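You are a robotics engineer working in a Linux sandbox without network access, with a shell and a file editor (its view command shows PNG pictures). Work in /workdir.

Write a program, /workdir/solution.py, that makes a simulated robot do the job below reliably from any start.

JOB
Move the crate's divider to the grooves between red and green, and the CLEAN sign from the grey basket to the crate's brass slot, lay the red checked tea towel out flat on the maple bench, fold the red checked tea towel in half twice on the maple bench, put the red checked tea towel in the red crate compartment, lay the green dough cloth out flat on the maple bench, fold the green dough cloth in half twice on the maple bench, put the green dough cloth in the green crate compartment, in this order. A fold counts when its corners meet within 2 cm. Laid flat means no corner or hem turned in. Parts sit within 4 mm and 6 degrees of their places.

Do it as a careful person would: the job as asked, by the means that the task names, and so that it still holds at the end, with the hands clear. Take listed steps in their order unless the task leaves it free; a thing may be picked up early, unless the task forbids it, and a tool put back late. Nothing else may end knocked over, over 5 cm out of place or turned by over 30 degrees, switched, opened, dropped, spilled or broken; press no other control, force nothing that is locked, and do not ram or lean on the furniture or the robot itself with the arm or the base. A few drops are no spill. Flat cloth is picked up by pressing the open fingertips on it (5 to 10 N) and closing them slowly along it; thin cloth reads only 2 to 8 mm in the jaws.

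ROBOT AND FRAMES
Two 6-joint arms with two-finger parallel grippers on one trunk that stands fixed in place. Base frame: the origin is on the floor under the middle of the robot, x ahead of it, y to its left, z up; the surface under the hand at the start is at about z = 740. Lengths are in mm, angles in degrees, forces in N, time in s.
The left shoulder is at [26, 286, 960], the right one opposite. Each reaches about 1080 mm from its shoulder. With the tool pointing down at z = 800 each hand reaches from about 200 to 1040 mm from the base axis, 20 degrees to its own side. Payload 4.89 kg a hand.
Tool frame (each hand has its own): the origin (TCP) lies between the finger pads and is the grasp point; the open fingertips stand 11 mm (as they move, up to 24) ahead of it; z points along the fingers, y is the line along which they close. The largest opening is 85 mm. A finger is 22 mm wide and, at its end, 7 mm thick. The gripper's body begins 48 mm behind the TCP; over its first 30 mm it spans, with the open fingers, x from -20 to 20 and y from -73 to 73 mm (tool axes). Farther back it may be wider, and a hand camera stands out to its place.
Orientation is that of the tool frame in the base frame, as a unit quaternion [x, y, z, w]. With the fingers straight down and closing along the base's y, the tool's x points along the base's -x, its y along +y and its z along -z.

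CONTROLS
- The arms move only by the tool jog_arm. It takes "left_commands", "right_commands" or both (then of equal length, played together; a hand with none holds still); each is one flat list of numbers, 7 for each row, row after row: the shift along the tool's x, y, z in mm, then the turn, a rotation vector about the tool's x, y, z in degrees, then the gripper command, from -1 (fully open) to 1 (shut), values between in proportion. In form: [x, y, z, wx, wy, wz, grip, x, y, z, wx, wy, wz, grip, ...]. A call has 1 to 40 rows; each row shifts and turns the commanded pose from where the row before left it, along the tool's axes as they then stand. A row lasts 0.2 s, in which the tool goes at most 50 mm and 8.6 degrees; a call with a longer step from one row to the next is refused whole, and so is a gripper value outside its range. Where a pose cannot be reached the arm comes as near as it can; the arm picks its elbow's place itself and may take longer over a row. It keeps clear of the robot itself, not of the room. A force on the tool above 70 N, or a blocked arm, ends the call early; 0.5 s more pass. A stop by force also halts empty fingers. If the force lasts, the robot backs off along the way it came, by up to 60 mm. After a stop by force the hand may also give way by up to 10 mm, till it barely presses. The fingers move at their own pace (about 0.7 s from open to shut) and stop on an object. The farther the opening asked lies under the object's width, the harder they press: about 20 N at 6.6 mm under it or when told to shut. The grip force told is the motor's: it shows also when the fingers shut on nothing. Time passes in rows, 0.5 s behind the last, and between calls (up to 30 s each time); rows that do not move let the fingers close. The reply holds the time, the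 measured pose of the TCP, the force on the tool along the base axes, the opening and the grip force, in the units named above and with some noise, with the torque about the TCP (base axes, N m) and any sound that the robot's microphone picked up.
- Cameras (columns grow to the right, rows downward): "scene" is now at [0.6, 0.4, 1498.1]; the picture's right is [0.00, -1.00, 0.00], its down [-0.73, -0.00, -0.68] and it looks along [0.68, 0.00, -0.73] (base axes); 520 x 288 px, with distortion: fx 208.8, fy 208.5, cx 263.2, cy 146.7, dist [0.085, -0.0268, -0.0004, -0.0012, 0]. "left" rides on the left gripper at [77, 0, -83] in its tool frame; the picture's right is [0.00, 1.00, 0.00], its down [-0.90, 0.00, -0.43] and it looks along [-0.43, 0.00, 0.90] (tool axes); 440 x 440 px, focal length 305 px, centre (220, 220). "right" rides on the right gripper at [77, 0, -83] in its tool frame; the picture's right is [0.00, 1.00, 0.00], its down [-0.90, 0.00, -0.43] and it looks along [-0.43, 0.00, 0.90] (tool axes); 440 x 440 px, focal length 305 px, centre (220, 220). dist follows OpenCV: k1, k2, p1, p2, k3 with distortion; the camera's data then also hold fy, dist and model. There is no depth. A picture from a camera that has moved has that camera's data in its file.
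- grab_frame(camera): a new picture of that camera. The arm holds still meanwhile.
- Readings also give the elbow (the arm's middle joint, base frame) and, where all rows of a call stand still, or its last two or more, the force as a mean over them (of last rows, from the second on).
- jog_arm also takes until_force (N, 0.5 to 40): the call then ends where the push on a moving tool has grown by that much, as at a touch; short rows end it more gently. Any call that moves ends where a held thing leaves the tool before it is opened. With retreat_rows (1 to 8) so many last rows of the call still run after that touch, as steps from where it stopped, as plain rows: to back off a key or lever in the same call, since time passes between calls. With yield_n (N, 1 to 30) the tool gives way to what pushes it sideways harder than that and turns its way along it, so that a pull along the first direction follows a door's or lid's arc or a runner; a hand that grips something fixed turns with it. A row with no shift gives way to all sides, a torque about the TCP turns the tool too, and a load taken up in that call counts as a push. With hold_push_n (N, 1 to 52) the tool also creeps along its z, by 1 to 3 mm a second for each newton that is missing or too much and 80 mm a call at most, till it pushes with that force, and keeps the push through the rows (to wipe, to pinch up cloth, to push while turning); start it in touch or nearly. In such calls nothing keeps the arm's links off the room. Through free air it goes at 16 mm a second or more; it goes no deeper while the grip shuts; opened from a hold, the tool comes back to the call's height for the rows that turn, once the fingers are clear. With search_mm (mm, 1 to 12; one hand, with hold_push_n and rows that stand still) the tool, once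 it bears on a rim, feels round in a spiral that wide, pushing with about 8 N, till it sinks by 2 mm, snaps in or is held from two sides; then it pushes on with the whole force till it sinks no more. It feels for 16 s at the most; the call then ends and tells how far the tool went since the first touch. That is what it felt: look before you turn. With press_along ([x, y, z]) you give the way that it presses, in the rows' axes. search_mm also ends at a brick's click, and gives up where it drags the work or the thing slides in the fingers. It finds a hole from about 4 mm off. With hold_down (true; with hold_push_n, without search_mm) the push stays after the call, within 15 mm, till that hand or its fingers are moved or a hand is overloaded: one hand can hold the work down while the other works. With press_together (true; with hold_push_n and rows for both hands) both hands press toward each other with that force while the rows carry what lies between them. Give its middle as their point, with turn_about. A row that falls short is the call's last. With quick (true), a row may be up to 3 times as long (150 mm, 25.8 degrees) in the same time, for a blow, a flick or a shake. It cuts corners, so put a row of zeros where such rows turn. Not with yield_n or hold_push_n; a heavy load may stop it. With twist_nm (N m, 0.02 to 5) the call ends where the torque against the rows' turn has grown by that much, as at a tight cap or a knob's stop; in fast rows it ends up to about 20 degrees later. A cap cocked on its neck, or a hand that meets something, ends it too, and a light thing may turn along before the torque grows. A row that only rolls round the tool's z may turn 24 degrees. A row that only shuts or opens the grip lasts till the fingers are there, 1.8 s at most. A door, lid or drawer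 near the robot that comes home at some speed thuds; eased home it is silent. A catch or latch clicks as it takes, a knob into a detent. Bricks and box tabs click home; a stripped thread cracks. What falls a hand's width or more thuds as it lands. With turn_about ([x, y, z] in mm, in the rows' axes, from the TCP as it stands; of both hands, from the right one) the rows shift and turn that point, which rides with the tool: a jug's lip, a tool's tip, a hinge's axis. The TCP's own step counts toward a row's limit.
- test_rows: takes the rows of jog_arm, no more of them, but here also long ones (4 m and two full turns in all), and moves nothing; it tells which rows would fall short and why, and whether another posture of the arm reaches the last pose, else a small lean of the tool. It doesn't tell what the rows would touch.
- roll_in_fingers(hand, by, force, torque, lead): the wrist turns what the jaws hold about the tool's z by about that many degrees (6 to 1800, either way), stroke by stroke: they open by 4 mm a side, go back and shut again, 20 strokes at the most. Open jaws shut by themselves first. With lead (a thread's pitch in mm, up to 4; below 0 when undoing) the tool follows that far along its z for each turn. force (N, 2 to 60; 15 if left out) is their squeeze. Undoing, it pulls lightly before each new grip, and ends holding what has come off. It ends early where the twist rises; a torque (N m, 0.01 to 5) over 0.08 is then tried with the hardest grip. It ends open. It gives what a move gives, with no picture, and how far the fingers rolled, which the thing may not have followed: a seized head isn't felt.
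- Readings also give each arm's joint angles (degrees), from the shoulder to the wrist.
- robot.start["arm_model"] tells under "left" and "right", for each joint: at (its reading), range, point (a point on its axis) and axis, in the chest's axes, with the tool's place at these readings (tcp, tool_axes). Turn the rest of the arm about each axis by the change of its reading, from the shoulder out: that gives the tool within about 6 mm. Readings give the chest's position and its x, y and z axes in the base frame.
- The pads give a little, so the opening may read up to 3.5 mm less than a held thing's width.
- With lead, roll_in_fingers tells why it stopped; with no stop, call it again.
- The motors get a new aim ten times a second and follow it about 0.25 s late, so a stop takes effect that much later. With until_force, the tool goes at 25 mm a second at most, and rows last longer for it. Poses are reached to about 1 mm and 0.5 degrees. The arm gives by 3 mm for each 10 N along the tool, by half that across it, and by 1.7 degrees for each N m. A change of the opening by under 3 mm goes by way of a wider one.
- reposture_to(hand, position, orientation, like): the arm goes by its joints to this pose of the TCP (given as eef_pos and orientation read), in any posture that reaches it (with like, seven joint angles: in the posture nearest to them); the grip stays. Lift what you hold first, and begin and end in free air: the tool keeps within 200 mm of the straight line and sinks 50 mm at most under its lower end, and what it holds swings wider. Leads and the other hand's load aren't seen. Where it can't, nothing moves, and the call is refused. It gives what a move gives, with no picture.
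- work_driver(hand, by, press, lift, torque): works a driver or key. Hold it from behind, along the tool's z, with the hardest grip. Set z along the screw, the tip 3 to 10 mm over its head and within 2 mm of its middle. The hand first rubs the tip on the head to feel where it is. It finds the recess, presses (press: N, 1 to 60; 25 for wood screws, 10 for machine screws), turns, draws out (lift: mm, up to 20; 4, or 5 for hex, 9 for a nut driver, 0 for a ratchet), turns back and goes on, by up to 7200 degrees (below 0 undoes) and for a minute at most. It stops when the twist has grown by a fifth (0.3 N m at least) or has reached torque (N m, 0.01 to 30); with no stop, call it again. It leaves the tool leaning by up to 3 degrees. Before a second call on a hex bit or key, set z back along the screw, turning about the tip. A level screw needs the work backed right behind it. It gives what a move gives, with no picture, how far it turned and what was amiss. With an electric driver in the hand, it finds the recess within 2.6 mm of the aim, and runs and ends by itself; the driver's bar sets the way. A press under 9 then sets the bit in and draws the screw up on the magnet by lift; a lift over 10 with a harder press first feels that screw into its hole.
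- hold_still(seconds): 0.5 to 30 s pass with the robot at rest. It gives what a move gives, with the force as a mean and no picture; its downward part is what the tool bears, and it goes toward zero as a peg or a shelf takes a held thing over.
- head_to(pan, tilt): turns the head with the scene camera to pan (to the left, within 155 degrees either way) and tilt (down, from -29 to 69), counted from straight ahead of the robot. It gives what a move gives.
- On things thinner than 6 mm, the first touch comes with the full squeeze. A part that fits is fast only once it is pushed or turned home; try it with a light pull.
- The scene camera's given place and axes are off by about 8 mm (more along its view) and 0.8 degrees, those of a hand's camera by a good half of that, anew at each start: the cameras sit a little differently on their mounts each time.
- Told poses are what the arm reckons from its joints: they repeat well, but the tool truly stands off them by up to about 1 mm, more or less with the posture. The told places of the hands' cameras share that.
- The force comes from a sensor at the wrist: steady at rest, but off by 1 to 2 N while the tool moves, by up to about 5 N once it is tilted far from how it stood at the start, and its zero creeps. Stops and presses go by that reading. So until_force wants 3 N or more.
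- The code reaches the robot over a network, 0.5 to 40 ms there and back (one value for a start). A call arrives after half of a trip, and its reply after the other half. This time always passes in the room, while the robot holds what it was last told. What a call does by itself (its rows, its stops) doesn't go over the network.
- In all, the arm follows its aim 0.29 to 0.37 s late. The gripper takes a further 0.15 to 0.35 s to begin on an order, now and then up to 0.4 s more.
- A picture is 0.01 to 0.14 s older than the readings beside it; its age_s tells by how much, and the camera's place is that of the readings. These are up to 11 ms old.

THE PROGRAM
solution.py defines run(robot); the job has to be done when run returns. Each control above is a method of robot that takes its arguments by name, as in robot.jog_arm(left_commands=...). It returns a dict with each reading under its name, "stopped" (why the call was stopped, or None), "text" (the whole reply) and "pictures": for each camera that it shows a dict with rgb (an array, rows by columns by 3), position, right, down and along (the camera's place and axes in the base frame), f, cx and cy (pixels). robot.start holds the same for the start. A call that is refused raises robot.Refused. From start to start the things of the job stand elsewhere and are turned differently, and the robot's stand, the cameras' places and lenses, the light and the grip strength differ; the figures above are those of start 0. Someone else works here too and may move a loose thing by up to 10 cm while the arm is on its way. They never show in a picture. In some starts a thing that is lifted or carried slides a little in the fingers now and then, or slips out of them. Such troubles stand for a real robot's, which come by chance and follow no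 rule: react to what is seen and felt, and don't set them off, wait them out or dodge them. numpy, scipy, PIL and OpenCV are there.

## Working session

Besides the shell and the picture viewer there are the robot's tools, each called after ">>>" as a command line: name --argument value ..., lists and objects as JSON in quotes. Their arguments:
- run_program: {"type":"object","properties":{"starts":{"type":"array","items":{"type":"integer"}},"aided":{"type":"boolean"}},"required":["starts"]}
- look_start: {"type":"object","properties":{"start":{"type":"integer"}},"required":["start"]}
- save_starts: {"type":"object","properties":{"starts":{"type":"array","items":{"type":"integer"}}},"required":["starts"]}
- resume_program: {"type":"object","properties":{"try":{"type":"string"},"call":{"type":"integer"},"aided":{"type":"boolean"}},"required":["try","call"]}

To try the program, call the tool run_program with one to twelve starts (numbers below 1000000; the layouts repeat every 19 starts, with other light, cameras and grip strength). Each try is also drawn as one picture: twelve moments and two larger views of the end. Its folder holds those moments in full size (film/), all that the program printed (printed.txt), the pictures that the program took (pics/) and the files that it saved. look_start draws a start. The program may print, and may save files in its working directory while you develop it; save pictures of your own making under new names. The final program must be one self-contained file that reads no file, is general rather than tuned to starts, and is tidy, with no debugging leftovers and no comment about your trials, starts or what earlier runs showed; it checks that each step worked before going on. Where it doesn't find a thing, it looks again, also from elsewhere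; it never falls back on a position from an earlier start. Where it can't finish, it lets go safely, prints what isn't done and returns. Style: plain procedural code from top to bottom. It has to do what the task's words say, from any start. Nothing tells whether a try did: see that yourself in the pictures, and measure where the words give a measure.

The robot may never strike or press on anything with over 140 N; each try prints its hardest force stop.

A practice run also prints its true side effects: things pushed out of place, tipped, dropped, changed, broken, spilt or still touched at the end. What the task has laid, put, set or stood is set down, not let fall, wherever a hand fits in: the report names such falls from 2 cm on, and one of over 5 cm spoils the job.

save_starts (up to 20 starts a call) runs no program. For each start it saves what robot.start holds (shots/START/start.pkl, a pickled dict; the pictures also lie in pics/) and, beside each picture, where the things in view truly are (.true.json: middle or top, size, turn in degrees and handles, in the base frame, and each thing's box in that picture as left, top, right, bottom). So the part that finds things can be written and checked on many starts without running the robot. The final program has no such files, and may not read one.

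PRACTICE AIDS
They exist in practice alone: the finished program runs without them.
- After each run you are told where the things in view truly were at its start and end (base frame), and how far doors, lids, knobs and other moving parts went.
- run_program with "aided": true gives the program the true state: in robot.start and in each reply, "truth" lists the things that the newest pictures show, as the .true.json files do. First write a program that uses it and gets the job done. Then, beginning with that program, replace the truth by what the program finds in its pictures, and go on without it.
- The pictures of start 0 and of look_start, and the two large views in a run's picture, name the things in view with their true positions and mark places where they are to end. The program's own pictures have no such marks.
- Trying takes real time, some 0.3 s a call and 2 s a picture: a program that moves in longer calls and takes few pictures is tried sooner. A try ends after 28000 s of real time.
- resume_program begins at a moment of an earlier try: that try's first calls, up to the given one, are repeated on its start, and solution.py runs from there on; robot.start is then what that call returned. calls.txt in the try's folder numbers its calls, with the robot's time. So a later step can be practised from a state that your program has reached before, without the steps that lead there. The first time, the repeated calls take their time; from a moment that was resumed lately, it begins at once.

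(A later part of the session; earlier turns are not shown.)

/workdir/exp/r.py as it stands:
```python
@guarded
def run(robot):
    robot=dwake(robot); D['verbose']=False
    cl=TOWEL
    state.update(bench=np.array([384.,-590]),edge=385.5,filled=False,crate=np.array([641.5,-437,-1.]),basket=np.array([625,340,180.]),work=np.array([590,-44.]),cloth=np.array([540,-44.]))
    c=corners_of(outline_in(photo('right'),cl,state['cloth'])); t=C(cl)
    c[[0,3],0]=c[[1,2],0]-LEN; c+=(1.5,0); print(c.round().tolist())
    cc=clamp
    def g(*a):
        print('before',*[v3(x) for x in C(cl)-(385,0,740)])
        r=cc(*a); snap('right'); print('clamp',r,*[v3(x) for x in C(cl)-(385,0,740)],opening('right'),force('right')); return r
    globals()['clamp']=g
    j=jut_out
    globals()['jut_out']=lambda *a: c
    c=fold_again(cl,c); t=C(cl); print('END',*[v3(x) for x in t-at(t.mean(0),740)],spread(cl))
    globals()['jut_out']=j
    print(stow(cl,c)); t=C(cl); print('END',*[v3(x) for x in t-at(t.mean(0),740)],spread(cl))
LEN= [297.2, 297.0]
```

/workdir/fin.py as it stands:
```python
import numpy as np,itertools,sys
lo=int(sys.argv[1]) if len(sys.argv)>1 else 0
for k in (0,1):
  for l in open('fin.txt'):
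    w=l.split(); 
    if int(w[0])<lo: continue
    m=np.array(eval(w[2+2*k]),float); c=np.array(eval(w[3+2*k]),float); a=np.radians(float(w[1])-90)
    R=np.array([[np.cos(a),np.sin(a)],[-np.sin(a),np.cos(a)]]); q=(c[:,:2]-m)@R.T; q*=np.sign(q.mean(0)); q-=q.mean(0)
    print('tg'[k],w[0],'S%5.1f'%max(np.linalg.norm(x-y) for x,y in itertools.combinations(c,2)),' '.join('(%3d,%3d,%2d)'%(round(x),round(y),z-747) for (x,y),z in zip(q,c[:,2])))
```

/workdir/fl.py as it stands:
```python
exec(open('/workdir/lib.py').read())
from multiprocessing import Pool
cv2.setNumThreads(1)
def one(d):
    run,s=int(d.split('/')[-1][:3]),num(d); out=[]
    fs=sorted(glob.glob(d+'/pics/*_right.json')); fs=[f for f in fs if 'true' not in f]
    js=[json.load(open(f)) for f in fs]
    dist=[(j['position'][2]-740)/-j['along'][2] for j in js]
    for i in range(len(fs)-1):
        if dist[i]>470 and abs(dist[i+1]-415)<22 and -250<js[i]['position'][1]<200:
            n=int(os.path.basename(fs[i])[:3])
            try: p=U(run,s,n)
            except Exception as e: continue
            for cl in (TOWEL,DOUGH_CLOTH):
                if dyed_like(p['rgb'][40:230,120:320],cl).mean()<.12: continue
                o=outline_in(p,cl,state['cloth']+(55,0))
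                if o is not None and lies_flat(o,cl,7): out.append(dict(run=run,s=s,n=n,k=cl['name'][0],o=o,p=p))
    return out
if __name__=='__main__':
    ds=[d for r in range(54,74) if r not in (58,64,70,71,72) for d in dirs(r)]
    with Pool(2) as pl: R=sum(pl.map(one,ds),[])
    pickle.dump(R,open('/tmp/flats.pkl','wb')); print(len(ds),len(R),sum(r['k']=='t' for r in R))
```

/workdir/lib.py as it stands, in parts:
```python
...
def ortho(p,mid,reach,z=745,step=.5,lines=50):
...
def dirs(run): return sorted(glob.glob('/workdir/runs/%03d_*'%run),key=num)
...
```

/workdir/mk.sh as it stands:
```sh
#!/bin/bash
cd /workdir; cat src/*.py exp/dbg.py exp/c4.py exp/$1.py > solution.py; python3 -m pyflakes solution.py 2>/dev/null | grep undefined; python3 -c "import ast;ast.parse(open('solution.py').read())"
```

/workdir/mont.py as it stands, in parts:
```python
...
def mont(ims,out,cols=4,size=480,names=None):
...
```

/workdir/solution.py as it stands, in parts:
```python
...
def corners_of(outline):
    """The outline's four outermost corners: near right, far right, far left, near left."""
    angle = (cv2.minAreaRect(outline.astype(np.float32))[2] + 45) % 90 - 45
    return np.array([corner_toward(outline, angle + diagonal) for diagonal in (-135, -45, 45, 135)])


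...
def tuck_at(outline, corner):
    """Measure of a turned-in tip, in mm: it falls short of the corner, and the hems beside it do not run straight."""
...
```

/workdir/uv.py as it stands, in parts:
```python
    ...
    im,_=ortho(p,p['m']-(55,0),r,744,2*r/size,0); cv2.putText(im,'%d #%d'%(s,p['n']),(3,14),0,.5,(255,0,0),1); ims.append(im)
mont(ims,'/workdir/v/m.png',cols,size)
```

```bash
cd /workdir; cat runs/078_start397/log.txt; sed -n '/^def plan_room/,/^def /p' src/*.py | head -50
```

```text
[[372.0, -147.0], [669.0, -151.0], [663.0, 55.0], [366.0, 60.0]]
before (285,-149,1) (1,-127,1) (-10,-146,13) (284,-149,4)
clamp True (278,-152,1) (0,-126,10) (-10,-140,27) (275,-153,5) 3.1 [ 1.6 -0.7  3.5]
END (5,-5,1) (-17,14,13) (6,-3,6) (5,-5,4) 31
## CRASH Traceback (most recent call last):
  File "solution.py", line 1771, in run
    try: f(robot)
         ~^^^^^^^
  File "solution.py", line 1852, in run
    print(stow(cl,c)); t=C(cl); print('END',*[v3(x) for x in t-at(t.mean(0),740)],spread(cl))
          ~~~~^^^^^^
  File "solution.py", line 1646, in stow
    find("crate")
    ~~~~^^^^^^^^^
  File "solution.py", line 544, in find
    place, _, share = fit([picture], place, outline)
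                      ~~~^^^^^^^^^^^^^^^^^^^^^^^^^^^
  File "solution.py", line 444, in fit
    models = [outline(local(values[:3], picture["position"][:2])) for picture in seen]
              ~~~~~~~^^^^^^^^^^^^^^^^^^^^^^^^^^^^^^^^^^^^^^^^^^^^
  File "solution.py", line 390, in crate_edges
    if state["divider"] is None or side * state["divider"] < 50:
       ~~~~~^^^^^^^^^^^
KeyError: 'divider'

def plan_room():
    """Choose places for the crate and the basket between which a cloth can be spread."""
    near, right = state["bench"]
    x, y = max(near + 230, 560), 380.0
    while spare("right", at((x + 45, y - 90), BASKET_RIM + TIPS), tool(90)) < 5 and y > 0:
        y -= 10
    aside = max(right + 112, min(-440, y - 780))
    y = max(y, aside + 760)
    state["aside"] = {"crate": np.array([max(near + 255, 580), aside, 180 * round(state["crate"][2] / 180)]),
                      "basket": np.array([x, y, 180])}
    state["work"] = state["cloth"] = np.array([x, (aside + y) / 2 + 6])


def slide(name, goal):
```

```bash
cd /workdir && grep -n 'state\["divider"\] *=\|divider=\|state\["sign"\]\|def wake' -A0 src/*.py; sed -n '/^def wake/,/^def /p' src/a_motion.py; sed -i "s/filled=False,crate=np.array(\[641.5,-437,-1.\])/filled=False,divider=0,crate=np.array([641.5,-437,-1.])/" exp/r.py; grep -n "^RED\|RED, GREEN\|^CRATE_ENDS" src/*.py; ./mk.sh r
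```

```text
src/a_motion.py:231:def wake(robot):
--
src/c_find.py:77:            if state["divider"] == END_GROOVES or side * eye[0] > 25:
--
src/c_find.py:200:        state["divider"] = END_GROOVES
--
src/d_plates.py:85:        state["divider"] = END_GROOVES if in_end_grooves else None
--
src/d_plates.py:92:            state["divider"] = None
--
src/d_plates.py:94:                state["divider"] = 0
def wake(robot):
    """Note what the robot tells of itself at the start."""
    start = robot.start
    state.clear()
    state.update(robot=robot, reply=start, width={hand: OPEN for hand in HANDS}, filled=False, lay=180, rumpled=[],
                 mounts={camera: np.zeros(6) for camera in (*HANDS, "scene")})
    state["arms"] = {hand: measure_arm(start["arm_model"][hand], np.array(start["chest position"]))
                     for hand in HANDS}

src/c_find.py:8:RED, GREEN = -1, 1
src/c_find.py:9:CRATE_ENDS = {RED: 200.0, GREEN: 176.0}
```

>>> resume_program --try "073_start397" --call 215 --aided true

```text
start 397: the program ran to its end; ended at 567 s after 33 calls; force stops 0; side effects: none; picture: runs/079_start397/film.png
truly, at the start (base frame, mm): linen crate middle [724.0, -281.0, 765.0], turned 57.0 degrees; crate divider middle [583.0, -190.0, 779.0], turned 57.0 degrees; clean sign middle [426.0, 359.0, 781.0], turned -93.0 degrees; red checked tea towel middle [707.0, 343.0, 759.0], its own corners [[812.0, 446.0, 746.0], [617.0, 459.0, 768.0], [630.0, 239.0, 747.0], [788.0, 232.0, 749.0]], 32% lying open; maple bench top [810.0, 90.0, 740.0], turned 90.0 degrees; red crate compartment top [641.0, -227.0, 746.0], turned 57.0 degrees; green dough cloth middle [535.0, 354.0, 758.0], its own corners [[617.0, 432.0, 766.0], [447.0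, 454.0, 753.0], [438.0, 260.0, 745.0], [623.0, 253.0, 745.0]], 46% lying open; green crate compartment top [808.0, -335.0, 746.0], turned 57.0 degrees; grey wash basket middle [619.0, 348.0, 767.0], turned -93.0 degrees
truly, at the end (base frame, mm): linen crate middle [634.0, -441.0, 765.0], turned 89.0 degrees; crate divider middle [641.0, -440.0, 779.0], turned 89.0 degrees; clean sign middle [829.0, -443.0, 781.0], turned 90.0 degrees; red checked tea towel middle [543.0, -446.0, 751.0], its own corners [[610.0, -551.0, 747.0], [586.0, -531.0, 758.0], [608.0, -550.0, 751.0], [603.0, -552.0, 751.0]], 26% lying open; maple bench top [810.0, 90.0, 740.0], turned 90.0 degrees; red crate compartment top [536.0, -440.0, 746.0], turned 89.0 degrees; green dough cloth middle [537.0, 341.0, 757.0], its own corners [[634.0, 425.0, 745.0], [442.0, 437.0, 754.0], [442.0, 242.0, 745.0], [640.0, 245.0, 745.0]], 49% lying open; green crate compartment top [734.0, -442.0, 746.0], turned 89.0 degrees; grey wash basket middle [619.0, 339.0, 767.0], turned -90.0 degrees
```

```bash
cd /workdir; cat runs/079_start397/log.txt; cat src/*.py > solution.py; awk 'length>128' solution.py; python3 -c "import solution"
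```

```text
[[372.0, -147.0], [669.0, -151.0], [663.0, 55.0], [366.0, 60.0]]
before (285,-149,1) (1,-127,1) (-10,-146,13) (284,-149,4)
clamp True (277,-152,1) (0,-127,11) (-11,-138,28) (273,-154,5) 2.7 [ 1.1 -0.5  3. ]
END (6,-4,1) (-17,12,13) (6,-2,8) (4,-6,6) 31
before (-19,-124,-6) (-2,-102,11) (-20,-123,1) (-22,-121,-2)
clamp True (-20,-122,21) (-4,-102,21) (-17,-123,28) (-18,-120,28) 4.3 [1.6 0.3 5.1]
True
END (8,-5,7) (-16,15,18) (6,-4,11) (1,-6,11) 33
```

>>> run_program --starts '[410,411,412,413,414,415,416,417,418,419,420,421]'

```text
start 410: the program ran to its end; ended at 596 s after 253 calls; force stops 0; side effects: none; picture: runs/080_start410/film.png
truly, at the start (base frame, mm): linen crate middle [943.0, -299.0, 765.0], turned -144.0 degrees; crate divider middle [1042.0, -434.0, 779.0], turned -144.0 degrees; clean sign middle [434.0, 453.0, 781.0], turned -100.0 degrees; red checked tea towel middle [710.0, 403.0, 759.0], its own corners [[827.0, 493.0, 746.0], [634.0, 530.0, 768.0], [622.0, 309.0, 747.0], [777.0, 283.0, 749.0]], 33% lying open; maple bench top [810.0, 90.0, 740.0], turned 90.0 degrees; red crate compartment top [1001.0, -379.0, 746.0], turned -144.0 degrees; green dough cloth middle [541.0, 435.0, 758.0], its own corners [[632.0, 502.0, 766.0], [465.0, 545.0, 753.0], [433.0, 353.0, 745.0], [616.0, 324.0, 745.0]], 46% lying open; green crate compartment top [884.0, -219.0, 746.0], turned -144.0 degrees; grey wash basket middle [623.0, 419.0, 767.0], turned -100.0 degrees
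truly, at the end (base frame, mm): linen crate middle [944.0, -300.0, 765.0], turned -144.0 degrees; crate divider middle [939.0, -295.0, 779.0], turned -144.0 degrees; clean sign middle [830.0, -142.0, 781.0], turned -144.0 degrees; red checked tea towel middle [1007.0, -387.0, 751.0], its own corners [[958.0, -500.0, 747.0], [954.0, -492.0, 754.0], [949.0, -497.0, 750.0], [958.0, -503.0, 750.0]], 26% lying open; maple bench top [810.0, 90.0, 740.0], turned 90.0 degrees; red crate compartment top [1002.0, -380.0, 746.0], turned -144.0 degrees; green dough cloth middle [891.0, -229.0, 752.0], its own corners [[865.0, -317.0, 754.0], [866.0, -311.0, 747.0], [859.0, -318.0, 749.0], [865.0, -322.0, 749.0]], 28% lying open; green crate compartment top [886.0, -219.0, 746.0], turned -144.0 degrees; grey wash basket middle [622.0, 419.0, 767.0], turned -100.0 degrees
truly, parts that move: second window handle turns from 0 (shut) to 90 (open) degrees: 0 at the start, 0 to 0 on the way, 0 at the end

start 411: the program ran to its end; ended at 656 s after 287 calls; force stops 0; side effects: none; picture: runs/080_start411/film.png
truly, at the start (base frame, mm): linen crate middle [649.0, -293.0, 765.0], turned 174.0 degrees; crate divider middle [631.0, -459.0, 779.0], turned 174.0 degrees; clean sign middle [339.0, 385.0, 781.0], turned -89.0 degrees; red checked tea towel middle [620.0, 389.0, 759.0], its own corners [[717.0, 498.0, 746.0], [522.0, 498.0, 768.0], [551.0, 280.0, 747.0], [709.0, 283.0, 749.0]], 32% lying open; maple bench top [710.0, 90.0, 740.0], turned 90.0 degrees; red crate compartment top [639.0, -391.0, 746.0], turned 174.0 degrees; green dough cloth middle [448.0, 388.0, 758.0], its own corners [[524.0, 471.0, 767.0], [353.0, 481.0, 753.0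], [357.0, 287.0, 745.0], [543.0, 293.0, 745.0]], 46% lying open; green crate compartment top [659.0, -194.0, 746.0], turned 174.0 degrees; grey wash basket middle [532.0, 388.0, 767.0], turned -89.0 degrees
truly, at the end (base frame, mm): linen crate middle [647.0, -303.0, 765.0], turned 171.0 degrees; crate divider middle [647.0, -296.0, 779.0], turned 171.0 degrees; clean sign middle [677.0, -110.0, 781.0], turned 171.0 degrees; red checked tea towel middle [631.0, -382.0, 751.0], its own corners [[746.0, -341.0, 747.0], [741.0, -345.0, 752.0], [749.0, -344.0, 750.0], [750.0, -344.0, 748.0]], 26% lying open; maple bench top [710.0, 90.0, 740.0], turned 90.0 degrees; red crate compartment top [631.0, -400.0, 746.0], turned 171.0 degrees; green dough cloth middle [664.0, -199.0, 752.0], its own corners [[743.0, -150.0, 752.0], [743.0, -151.0, 747.0], [747.0, -151.0, 749.0], [738.0, -150.0, 750.0]], 28% lying open; green crate compartment top [662.0, -204.0, 746.0], turned 171.0 degrees; grey wash basket middle [534.0, 387.0, 767.0], turned -90.0 degrees

start 412: the program ran to its end; ended at 615 s after 262 calls; force stops 0; side effects: none; picture: runs/080_start412/film.png
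truly, at the start (base frame, mm): linen crate middle [796.0, -393.0, 765.0], turned -151.0 degrees; crate divider middle [878.0, -540.0, 779.0], turned -151.0 degrees; clean sign middle [440.0, 290.0, 781.0], turned -79.0 degrees; red checked tea towel middle [716.0, 343.0, 759.0], its own corners [[793.0, 468.0, 746.0], [600.0, 434.0, 768.0], [667.0, 223.0, 747.0], [822.0, 254.0, 749.0]], 32% lying open; maple bench top [810.0, -10.0, 740.0], turned 90.0 degrees; red crate compartment top [844.0, -479.0, 746.0], turned -151.0 degrees; green dough cloth middle [547.0, 312.0, 758.0], its own corners [[607.0, 407.0, 767.0], [437.0, 387.0, 753.0], [475.0, 197.0, 745.0], [656.0, 235.0, 745.0]], 46% lying open; green crate compartment top [748.0, -306.0, 746.0], turned -151.0 degrees; grey wash basket middle [629.0, 326.0, 767.0], turned -79.0 degrees
truly, at the end (base frame, mm): linen crate middle [797.0, -394.0, 765.0], turned -150.0 degrees; crate divider middle [793.0, -389.0, 779.0], turned -150.0 degrees; clean sign middle [699.0, -226.0, 781.0], turned -150.0 degrees; red checked tea towel middle [848.0, -486.0, 751.0], its own corners [[790.0, -592.0, 747.0], [790.0, -590.0, 754.0], [790.0, -595.0, 750.0], [790.0, -595.0, 749.0]], 27% lying open; maple bench top [810.0, -10.0, 740.0], turned 90.0 degrees; red crate compartment top [847.0, -479.0, 746.0], turned -150.0 degrees; green dough cloth middle [750.0, -319.0, 751.0], its own corners [[716.0, -405.0, 757.0], [720.0, -406.0, 747.0], [720.0, -408.0, 749.0], [724.0, -403.0, 750.0]], 28% lying open; green crate compartment top [747.0, -308.0, 746.0], turned -150.0 degrees; grey wash basket middle [628.0, 326.0, 767.0], turned -80.0 degrees

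start 413: the program ran to its end; ended at 594 s after 259 calls; force stops 0; side effects: none; picture: runs/080_start413/film.png
truly, at the start (base frame, mm): linen crate middle [710.0, -444.0, 765.0], turned 124.0 degrees; crate divider middle [572.0, -538.0, 779.0], turned 124.0 degrees; clean sign middle [434.0, 292.0, 781.0], turned -84.0 degrees; red checked tea towel middle [714.0, 320.0, 759.0], its own corners [[801.0, 438.0, 746.0], [606.0, 421.0, 768.0], [654.0, 206.0, 747.0], [811.0, 223.0, 749.0]], 33% lying open; maple bench top [810.0, -10.0, 740.0], turned 90.0 degrees; red crate compartment top [629.0, -499.0, 746.0], turned 124.0 degrees; green dough cloth middle [542.0, 304.0, 758.0], its own corners [[610.0, 394.0, 767.0], [439.0, 389.0, 753.0], [460.0, 196.0, 745.0], [645.0, 218.0, 745.0]], 46% lying open; green crate compartment top [792.0, -387.0, 746.0], turned 124.0 degrees; grey wash basket middle [626.0, 312.0, 767.0], turned -84.0 degrees
truly, at the end (base frame, mm): linen crate middle [707.0, -445.0, 765.0], turned 123.0 degrees; crate divider middle [712.0, -441.0, 779.0], turned 123.0 degrees; clean sign middle [871.0, -340.0, 781.0], turned 123.0 degrees; red checked tea towel middle [635.0, -491.0, 751.0], its own corners [[745.0, -546.0, 747.0], [736.0, -546.0, 760.0], [745.0, -549.0, 752.0], [744.0, -546.0, 751.0]], 27% lying open; maple bench top [810.0, -10.0, 740.0], turned 90.0 degrees; red crate compartment top [625.0, -499.0, 746.0], turned 123.0 degrees; green dough cloth middle [794.0, -390.0, 751.0], its own corners [[882.0, -419.0, 753.0], [881.0, -418.0, 747.0], [882.0, -420.0, 749.0], [880.0, -414.0, 750.0]], 27% lying open; green crate compartment top [791.0, -391.0, 746.0], turned 123.0 degrees;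 grey wash basket middle [626.0, 310.0, 767.0], turned -84.0 degrees

start 414: the program ran to its end; ended at 650 s after 263 calls; force stops 0; side effects: none; picture: runs/080_start414/film.png
truly, at the start (base frame, mm): linen crate middle [879.0, -377.0, 765.0], turned 10.0 degrees; crate divider middle [850.0, -212.0, 779.0], turned 10.0 degrees; clean sign middle [531.0, 363.0, 781.0], turned -86.0 degrees; red checked tea towel middle [812.0, 384.0, 759.0], its own corners [[902.0, 500.0, 746.0], [707.0, 487.0, 768.0], [750.0, 271.0, 747.0], [907.0, 284.0, 749.0]], 32% lying open; maple bench top [910.0, 90.0, 740.0], turned 90.0 degrees; red crate compartment top [862.0, -280.0, 746.0], turned 10.0 degrees; green dough cloth middle [640.0, 372.0, 758.0], its own corners [[711.0, 460.0, 767.0], [539.0, 460.0, 753.0], [556.0, 266.0, 745.0], [741.0, 284.0, 745.0]], 46% lying open; green crate compartment top [896.0, -475.0, 746.0], turned 10.0 degrees; grey wash basket middle [724.0, 378.0, 767.0], turned -86.0 degrees
truly, at the end (base frame, mm): linen crate middle [880.0, -375.0, 765.0], turned 11.0 degrees; crate divider middle [882.0, -381.0, 779.0], turned 11.0 degrees; clean sign middle [917.0, -567.0, 781.0], turned 11.0 degrees; red checked tea towel middle [861.0, -293.0, 751.0], its own corners [[771.0, -375.0, 747.0], [771.0, -369.0, 754.0], [767.0, -372.0, 749.0], [773.0, -377.0, 749.0]], 26% lying open; maple bench top [910.0, 90.0, 740.0], turned 90.0 degrees; red crate compartment top [862.0, -278.0, 746.0], turned 11.0 degrees; green dough cloth middle [899.0, -477.0, 752.0], its own corners [[839.0, -546.0, 753.0], [839.0, -542.0, 747.0], [833.0, -545.0, 749.0], [838.0, -547.0, 750.0]], 27% lying open; green crate compartment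 top [899.0, -473.0, 746.0], turned 11.0 degrees

start 415: the program ran to its end; ended at 612 s after 251 calls; force stops 0; side effects: none; picture: runs/080_start415/film.png
truly, at the start (base frame, mm): linen crate middle [502.0, -292.0, 765.0], turned -90.0 degrees; crate divider middle [670.0, -292.0, 779.0], turned -90.0 degrees; clean sign middle [331.0, 221.0, 781.0], turned -84.0 degrees; red checked tea towel middle [610.0, 250.0, 759.0], its own corners [[698.0, 368.0, 746.0], [503.0, 350.0, 768.0], [551.0, 135.0, 747.0], [708.0, 152.0, 749.0]], 32% lying open; maple bench top [710.0, -10.0, 740.0], turned 90.0 degrees; red crate compartment top [601.0, -292.0, 746.0], turned -90.0 degrees; green dough cloth middle [439.0, 233.0, 758.0], its own corners [[508.0, 323.0, 767.0], [336.0, 318.0, 753.0], [358.0, 125.0, 745.0], [542.0, 147.0, 745.0]], 47% lying open; green crate compartment top [403.0, -292.0, 746.0], turned -90.0 degrees; grey wash basket middle [523.0, 241.0, 767.0], turned -84.0 degrees
truly, at the end (base frame, mm): linen crate middle [502.0, -292.0, 765.0], turned -90.0 degrees; crate divider middle [495.0, -292.0, 779.0], turned -90.0 degrees; clean sign middle [307.0, -293.0, 781.0], turned -90.0 degrees; red checked tea towel middle [608.0, -297.0, 751.0], its own corners [[669.0, -403.0, 747.0], [667.0, -397.0, 752.0], [672.0, -403.0, 750.0], [671.0, -404.0, 749.0]], 26% lying open; maple bench top [710.0, -10.0, 740.0], turned 90.0 degrees; red crate compartment top [600.0, -292.0, 746.0], turned -90.0 degrees; green dough cloth middle [415.0, -296.0, 751.0], its own corners [[473.0, -369.0, 753.0], [478.0, -364.0, 747.0], [478.0, -367.0, 749.0], [473.0, -360.0, 750.0]], 28% lying open; green crate compartment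 top [402.0, -293.0, 746.0], turned -90.0 degrees; grey wash basket middle [523.0, 241.0, 767.0], turned -85.0 degrees

start 416: the program ran to its end; ended at 913 s after 368 calls; force stops 0; side effects: none; picture: runs/080_start416/film.png
truly, at the start (base frame, mm): linen crate middle [724.0, -281.0, 765.0], turned 57.0 degrees; crate divider middle [583.0, -190.0, 779.0], turned 57.0 degrees; clean sign middle [426.0, 359.0, 781.0], turned -93.0 degrees; red checked tea towel middle [707.0, 343.0, 759.0], its own corners [[812.0, 446.0, 746.0], [617.0, 459.0, 768.0], [630.0, 239.0, 747.0], [788.0, 232.0, 749.0]], 32% lying open; maple bench top [810.0, 90.0, 740.0], turned 90.0 degrees; red crate compartment top [641.0, -227.0, 746.0], turned 57.0 degrees; green dough cloth middle [535.0, 354.0, 758.0], its own corners [[617.0, 432.0, 766.0], [447.0, 454.0, 753.0], [438.0, 260.0, 745.0], [623.0, 253.0, 745.0]], 46% lying open; green crate compartment top [808.0, -335.0, 746.0], turned 57.0 degrees; grey wash basket middle [619.0, 348.0, 767.0], turned -93.0 degrees
truly, at the end (base frame, mm): linen crate middle [743.0, -295.0, 765.0], turned 58.0 degrees; crate divider middle [749.0, -298.0, 779.0], turned 58.0 degrees; clean sign middle [907.0, -400.0, 781.0], turned 58.0 degrees; red checked tea towel middle [670.0, -250.0, 751.0], its own corners [[666.0, -370.0, 747.0], [660.0, -368.0, 754.0], [663.0, -374.0, 752.0], [664.0, -373.0, 750.0]], 27% lying open; maple bench top [810.0, 90.0, 740.0], turned 90.0 degrees; red crate compartment top [660.0, -243.0, 746.0], turned 58.0 degrees; green dough cloth middle [826.0, -350.0, 752.0], its own corners [[843.0, -439.0, 755.0], [834.0, -439.0, 748.0], [833.0, -446.0, 751.0], [843.0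, -440.0, 750.0]], 29% lying open; green crate compartment top [827.0, -349.0, 746.0], turned 58.0 degrees; grey wash basket middle [619.0, 347.0, 767.0], turned -93.0 degrees

start 417: the program ran to its end; ended at 603 s after 260 calls; force stops 0; side effects: none; picture: runs/080_start417/film.png
truly, at the start (base frame, mm): linen crate middle [765.0, -360.0, 765.0], turned -51.0 degrees; crate divider middle [896.0, -255.0, 779.0], turned -51.0 degrees; clean sign middle [489.0, 286.0, 781.0], turned -88.0 degrees; red checked tea towel middle [770.0, 296.0, 759.0], its own corners [[865.0, 408.0, 746.0], [669.0, 403.0, 768.0], [703.0, 185.0, 747.0], [861.0, 192.0, 749.0]], 32% lying open; maple bench top [860.0, 40.0, 740.0], turned 90.0 degrees; red crate compartment top [842.0, -298.0, 746.0], turned -51.0 degrees; green dough cloth middle [598.0, 291.0, 758.0], its own corners [[672.0, 376.0, 766.0], [500.0, 382.0, 753.0], [509.0, 189.0, 745.0], [694.0, 198.0, 745.0]], 46% lying open; green crate compartment top [687.0, -422.0, 746.0], turned -51.0 degrees; grey wash basket middle [681.0, 293.0, 767.0], turned -88.0 degrees
truly, at the end (base frame, mm): linen crate middle [764.0, -359.0, 765.0], turned -52.0 degrees; crate divider middle [759.0, -364.0, 779.0], turned -52.0 degrees; clean sign middle [610.0, -479.0, 781.0], turned -52.0 degrees; red checked tea towel middle [849.0, -293.0, 751.0], its own corners [[965.0, -336.0, 747.0], [955.0, -341.0, 754.0], [962.0, -340.0, 751.0], [965.0, -339.0, 749.0]], 27% lying open; maple bench top [860.0, 40.0, 740.0], turned 90.0 degrees; red crate compartment top [842.0, -298.0, 746.0], turned -52.0 degrees; green dough cloth middle [692.0, -412.0, 752.0], its own corners [[780.0, -428.0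, 752.0], [781.0, -423.0, 747.0], [787.0, -428.0, 749.0], [782.0, -426.0, 750.0]], 28% lying open; green crate compartment top [685.0, -420.0, 746.0], turned -52.0 degrees

start 418: the program ran to its end; ended at 647 s after 286 calls; force stops 0; side effects: none; picture: runs/080_start418/film.png
truly, at the start (base frame, mm): linen crate middle [734.0, -473.0, 765.0], turned 109.0 degrees; crate divider middle [576.0, -529.0, 779.0], turned 109.0 degrees; clean sign middle [436.0, 290.0, 781.0], turned -86.0 degrees; red checked tea towel middle [717.0, 308.0, 759.0], its own corners [[808.0, 423.0, 746.0], [613.0, 412.0, 768.0], [653.0, 195.0, 747.0], [811.0, 207.0, 749.0]], 32% lying open; maple bench top [810.0, -10.0, 740.0], turned 90.0 degrees; red crate compartment top [641.0, -506.0, 746.0], turned 109.0 degrees; green dough cloth middle [545.0, 298.0, 758.0], its own corners [[617.0, 385.0, 767.0], [445.0, 386.0, 753.0], [459.0, 193.0, 745.0], [645.0, 208.0, 745.0]], 45% lying open; green crate compartment top [828.0, -440.0, 746.0], turned 109.0 degrees; grey wash basket middle [629.0, 302.0, 767.0], turned -86.0 degrees
truly, at the end (base frame, mm): linen crate middle [728.0, -474.0, 765.0], turned 108.0 degrees; crate divider middle [735.0, -471.0, 779.0], turned 108.0 degrees; clean sign middle [914.0, -413.0, 781.0], turned -72.0 degrees; red checked tea towel middle [647.0, -498.0, 751.0], its own corners [[740.0, -576.0, 747.0], [733.0, -575.0, 755.0], [740.0, -583.0, 752.0], [741.0, -580.0, 749.0]], 27% lying open; maple bench top [810.0, -10.0, 740.0], turned 90.0 degrees; red crate compartment top [635.0, -505.0, 746.0], turned 108.0 degrees; green dough cloth middle [828.0, -443.0, 752.0], its own corners [[905.0, -499.0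, 752.0], [899.0, -492.0, 747.0], [908.0, -495.0, 749.0], [903.0, -492.0, 750.0]], 27% lying open; green crate compartment top [823.0, -443.0, 746.0], turned 108.0 degrees; grey wash basket middle [627.0, 301.0, 767.0], turned -86.0 degrees

start 419: the program ran to its end; ended at 693 s after 289 calls; force stops 0; side effects: none; picture: runs/080_start419/film.png
truly, at the start (base frame, mm): linen crate middle [664.0, -253.0, 765.0], turned -59.0 degrees; crate divider middle [808.0, -167.0, 779.0], turned -59.0 degrees; clean sign middle [430.0, 476.0, 781.0], turned -89.0 degrees; red checked tea towel middle [711.0, 479.0, 759.0], its own corners [[809.0, 588.0, 746.0], [613.0, 588.0, 768.0], [642.0, 370.0, 747.0], [799.0, 373.0, 749.0]], 32% lying open; maple bench top [810.0, 190.0, 740.0], turned 90.0 degrees; red crate compartment top [748.0, -203.0, 746.0], turned -59.0 degrees; green dough cloth middle [539.0, 478.0, 758.0], its own corners [[616.0, 561.0, 767.0], [444.0, 572.0, 753.0], [448.0, 378.0, 745.0], [633.0, 383.0, 745.0]], 47% lying open; green crate compartment top [578.0, -304.0, 746.0], turned -59.0 degrees; grey wash basket middle [623.0, 478.0, 767.0], turned -89.0 degrees
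truly, at the end (base frame, mm): linen crate middle [663.0, -254.0, 765.0], turned -60.0 degrees; crate divider middle [657.0, -258.0, 779.0], turned -60.0 degrees; clean sign middle [493.0, -351.0, 781.0], turned -60.0 degrees; red checked tea towel middle [752.0, -198.0, 751.0], its own corners [[861.0, -258.0, 747.0], [850.0, -256.0, 756.0], [855.0, -263.0, 752.0], [859.0, -262.0, 751.0]], 27% lying open; maple bench top [810.0, 190.0, 740.0], turned 90.0 degrees; red crate compartment top [748.0, -205.0, 746.0], turned -60.0 degrees; green dough cloth middle [586.0, -297.0, 752.0], its own corners [[671.0, -326.0, 752.0], [670.0, -325.0, 747.0], [679.0, -328.0, 749.0], [672.0, -327.0, 750.0]], 29% lying open; green crate compartment top [576.0, -303.0, 746.0], turned -60.0 degrees; grey wash basket middle [625.0, 478.0, 767.0], turned -89.0 degrees

start 420: the program ran to its end; ended at 769 s after 304 calls; force stops 0; side effects: none; picture: runs/080_start420/film.png
truly, at the start (base frame, mm): linen crate middle [693.0, -387.0, 765.0], turned -163.0 degrees; crate divider middle [741.0, -548.0, 779.0], turned -163.0 degrees; clean sign middle [432.0, 245.0, 781.0], turned -87.0 degrees; red checked tea towel middle [713.0, 261.0, 759.0], its own corners [[805.0, 376.0, 746.0], [610.0, 366.0, 768.0], [649.0, 149.0, 747.0], [806.0, 160.0, 749.0]], 32% lying open; maple bench top [810.0, -10.0, 740.0], turned 90.0 degrees; red crate compartment top [721.0, -481.0, 746.0], turned -163.0 degrees; green dough cloth middle [541.0, 252.0, 758.0], its own corners [[613.0, 339.0, 767.0], [441.0, 341.0, 753.0], [455.0, 148.0, 745.0], [640.0, 162.0, 745.0]], 46% lying open; green crate compartment top [665.0, -292.0, 746.0], turned -163.0 degrees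; grey wash basket middle [625.0, 256.0, 767.0], turned -87.0 degrees
truly, at the end (base frame, mm): linen crate middle [706.0, -401.0, 765.0], turned -156.0 degrees; crate divider middle [702.0, -395.0, 779.0], turned -156.0 degrees; clean sign middle [625.0, -223.0, 781.0], turned -156.0 degrees; red checked tea towel middle [754.0, -497.0, 751.0], its own corners [[681.0, -599.0, 747.0], [684.0, -586.0, 754.0], [680.0, -598.0, 751.0], [681.0, -599.0, 750.0]], 27% lying open; maple bench top [810.0, -10.0, 740.0], turned 90.0 degrees; red crate compartment top [746.0, -490.0, 746.0], turned -156.0 degrees; green dough cloth middle [667.0, -315.0, 750.0], its own corners [[636.0, -408.0, 749.0], [626.0, -403.0, 753.0], [628.0, -398.0, 756.0], [643.0, -397.0, 747.0]], 28% lying open; green crate compartment top [665.0, -310.0, 746.0], turned -156.0 degrees; grey wash basket middle [624.0, 256.0, 767.0], turned -86.0 degrees

start 421: the program ran to its end; ended at 606 s after 259 calls; force stops 0; side effects: none; picture: runs/080_start421/film.png
truly, at the start (base frame, mm): linen crate middle [657.0, -360.0, 765.0], turned 56.0 degrees; crate divider middle [518.0, -267.0, 779.0], turned 56.0 degrees; clean sign middle [387.0, 401.0, 781.0], turned -102.0 degrees; red checked tea towel middle [662.0, 343.0, 759.0], its own corners [[781.0, 429.0, 746.0], [590.0, 471.0, 767.0], [571.0, 252.0, 747.0], [726.0, 221.0, 749.0]], 33% lying open; maple bench top [760.0, 40.0, 740.0], turned 90.0 degrees; red crate compartment top [575.0, -305.0, 746.0], turned 56.0 degrees; green dough cloth middle [494.0, 380.0, 758.0], its own corners [[586.0, 445.0, 767.0], [421.0, 492.0, 753.0], [383.0, 301.0, 745.0], [566.0, 266.0, 745.0]], 46% lying open; green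 crate compartment top [740.0, -415.0, 746.0], turned 56.0 degrees; grey wash basket middle [576.0, 361.0, 767.0], turned -102.0 degrees
truly, at the end (base frame, mm): linen crate middle [659.0, -361.0, 765.0], turned 57.0 degrees; crate divider middle [665.0, -363.0, 779.0], turned 57.0 degrees; clean sign middle [822.0, -468.0, 781.0], turned 57.0 degrees; red checked tea towel middle [584.0, -313.0, 751.0], its own corners [[581.0, -435.0, 747.0], [573.0, -429.0, 752.0], [577.0, -437.0, 749.0], [577.0, -437.0, 748.0]], 27% lying open; maple bench top [760.0, 40.0, 740.0], turned 90.0 degrees; red crate compartment top [576.0, -306.0, 746.0], turned 57.0 degrees; green dough cloth middle [747.0, -419.0, 753.0], its own corners [[751.0, -511.0, 753.0], [756.0, -508.0, 747.0], [752.0, -514.0, 749.0], [754.0, -510.0, 750.0]], 27% lying open; green crate compartment top [742.0, -415.0, 746.0], turned 57.0 degrees; grey wash basket middle [572.0, 363.0, 767.0], turned -101.0 degrees
```

```bash
cd /workdir && cp -r src old/src_080 && cp solution.py old/solution_080.py && cat >> fin.txt <<'E'
410 -144 [1007,-387] [[958,-500,747],[954,-492,754],[949,-497,750],[958,-503,750]] [891,-229] [[865,-317,754],[866,-311,747],[859,-318,749],[865,-322,749]]
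411 171 [631,-382] [[746,-341,747],[741,-345,752],[749,-344,750],[750,-344,748]] [664,-199] [[743,-150,752],[743,-151,747],[747,-151,749],[738,-150,750]]
412 -150 [848,-486] [[790,-592,747],[790,-590,754],[790,-595,750],[790,-595,749]] [750,-319] [[716,-405,757],[720,-406,747],[720,-408,749],[724,-403,750]]
413 123 [635,-491] [[745,-546,747],[736,-546,760],[745,-549,752],[744,-546,751]] [794,-390] [[882,-419,753],[881,-418,747],[882,-420,749],[880,-414,750]]
414 11 [861,-293] [[771,-375,747],[771,-369,754],[767,-372,749],[773,-377,749]] [899,-477] [[839,-546,753],[839,-542,747],[833,-545,749],[838,-547,750]]
415 -90 [608,-297] [[669,-403,747],[667,-397,752],[672,-403,750],[671,-404,749]] [415,-296] [[473,-369,753],[478,-364,747],[478,-367,749],[473,-360,750]]
416 58 [670,-250] [[666,-370,747],[660,-368,754],[663,-374,752],[664,-373,750]] [826,-350] [[843,-439,755],[834,-439,748],[833,-446,751],[843,-440,750]]
417 -52 [849,-293] [[965,-336,747],[955,-341,754],[962,-340,751],[965,-339,749]] [692,-412] [[780,-428,752],[781,-423,747],[787,-428,749],[782,-426,750]]
418 108 [647,-498] [[740,-576,747],[733,-575,755],[740,-583,752],[741,-580,749]] [828,-443] [[905,-499,752],[899,-492,747],[908,-495,749],[903,-492,750]]
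419 -60 [752,-198] [[861,-258,747],[850,-256,756],[855,-263,752],[859,-262,751]] [586,-297] [[671,-326,752],[670,-325,747],[679,-328,749],[672,-327,750]]
420 -156 [754,-497] [[681,-599,747],[684,-586,754],[680,-598,751],[681,-599,750]] [667,-315] [[636,-408,749],[626,-403,753],[628,-398,756],[643,-397,747]]
421 57 [584,-313] [[581,-435,747],[573,-429,752],[577,-437,749],[577,-437,748]] [747,-419] [[751,-511,753],[756,-508,747],[752,-514,749],[754,-510,750]]
E
python3 fin.py 410; cat runs/080_*/printed.txt; cat uv.py
cat > /tmp/t.py <<'E'
exec(open('/workdir/fl.py').read().split("if __name__")[0])
R=sum(map(one,dirs(int(sys.argv[1]))),[]); ims=[]
for r in R:
    c=corners_of(r['o']); im,px=ortho(r['p'],c.mean(0),240 if r['k']=='t' else 175,744,1,0); im=cv2.resize(im,(320,320),interpolation=cv2.INTER_AREA)
    cv2.putText(im,'%d #%d %.1f'%(r['s'],r['n'],max(tuck_at(r['o'],x) for x in c)),(3,14),0,.5,(255,0,0),1); ims.append(im)
mont(ims,'/workdir/v/m.png',6,320)
E
python3 /tmp/t.py 80
```

```text
t 410 S 12.4 (  4, -1, 0) ( -5, -3, 7) ( -4,  4, 3) (  6,  0, 3)
t 411 S  9.9 (  2, -1, 0) ( -2, -5, 5) (  0,  3, 3) (  0,  4, 1)
t 412 S  7.3 ( -1,  0, 0) ( -3, -2, 7) (  2,  1, 3) (  2,  1, 2)
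t 413 S 15.8 (  3,  1, 0) ( -5, -4,13) (  1,  3, 5) (  2,  0, 4)
t 414 S  9.6 (  2,  0, 0) ( -4, -1, 7) ( -2,  3, 2) (  4, -2, 2)
t 415 S  8.6 ( -1,  1, 0) ( -3, -5, 5) (  2,  1, 3) (  1,  2, 2)
t 416 S  9.4 (  2, -3, 0) ( -4, -1, 7) (  1,  2, 5) (  2,  1, 3)
t 417 S 13.2 (  4,  0, 0) ( -7, -3, 7) (  0,  1, 4) (  3,  2, 2)
t 418 S 11.2 (  2, -2, 0) ( -4, -5, 8) (  0,  5, 5) (  2,  2, 2)
t 419 S 14.4 (  5,  1, 0) ( -4, -6, 9) ( -3,  2, 5) (  1,  3, 4)
t 420 S 15.1 (  3,  2, 0) ( -8, -6, 7) (  2,  2, 4) (  3,  2, 3)
t 421 S 11.2 (  4, -2, 0) ( -6, -2, 5) (  1,  2, 2) (  1,  2, 1)
g 410 S 11.2 (  1, -1, 7) ( -4, -5, 0) ( -2,  4, 2) (  5,  2, 2)
g 411 S  9.1 (  1,  0, 5) (  0,  0, 0) (  0,  4, 2) (  0, -5, 3)
g 412 S 10.8 ( -2,  3,10) (  0,  0, 0) (  2,  1, 2) (  0, -5, 3)
g 413 S  6.4 (  0,  1, 6) (  0,  0, 0) ( -1,  2, 2) (  1, -4, 3)
g 414 S  7.3 (  1, -2, 6) ( -3, -2, 0) ( -1,  4, 2) (  2,  0, 3)
g 415 S  9.5 ( -2,  4, 6) (  2, -1, 0) (  2,  2, 2) ( -2, -5, 3)
g 416 S 12.8 (  3, -4, 8) ( -5,  1, 1) ( -2,  7, 4) (  3, -3, 3)
g 417 S  8.1 ( -3,  0, 5) (  1, -3, 0) (  2,  4, 2) (  0, -1, 3)
g 418 S 10.5 (  0,  5, 5) ( -4, -4, 0) (  4,  2, 2) (  0, -3, 3)
g 419 S  9.7 ( -1, -1, 5) ( -2, -3, 0) (  4,  4, 2) ( -1,  0, 3)
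g 420 S 19.0 (  7,  0, 2) ( -2,  7, 6) ( -5,  3, 9) (  0,-11, 0)
g 421 S  8.4 ( -2,  1, 6) (  1, -4, 0) (  1,  3, 2) (  0, -1, 3)
# uv.py RUN start from to cols size : cloth views of an unaided run (last of each see), seen from above
exec(open('/workdir/lib.py').read())
run=int(sys.argv[1]); cols,size=int(sys.argv[2]),int(sys.argv[3]); ims=[]
for spec in sys.argv[4:]:
  s,a,b=(list(map(int,spec.split(',')))+[0,999])[:3]
  fs=sorted(glob.glob('runs/%03d_start%d/pics/*_right.png'%(run,s))); N=lambda f:int(f.split('/')[-1][:3])
  ps=[dict(json.load(open(f[:-3]+'json')),n=N(f),file=f) for f in fs]
  for p in ps: p['position']=np.array(p['position']); p['m']=on_level(p,[(220,165)],740)[0]
  ps=[p for p in ps if p['n']>60 and abs(p['m'][1])<230 and p['position'][2]>1080]
  for p,q in zip(ps,ps[1:]+[None]):
    if (q and q['n']-p['n']<=3) or not a<=p['n']<=b: continue
    p['rgb']=cv2.imread(p['file'])[...,::-1].copy(); r=290 if p['position'][2]>1190 else 210
    im,_=ortho(p,p['m']-(55,0),r,744,2*r/size,0); cv2.putText(im,'%d #%d'%(s,p['n']),(3,14),0,.5,(255,0,0),1); ims.append(im)
mont(ims,'/workdir/v/m.png',cols,size)
```

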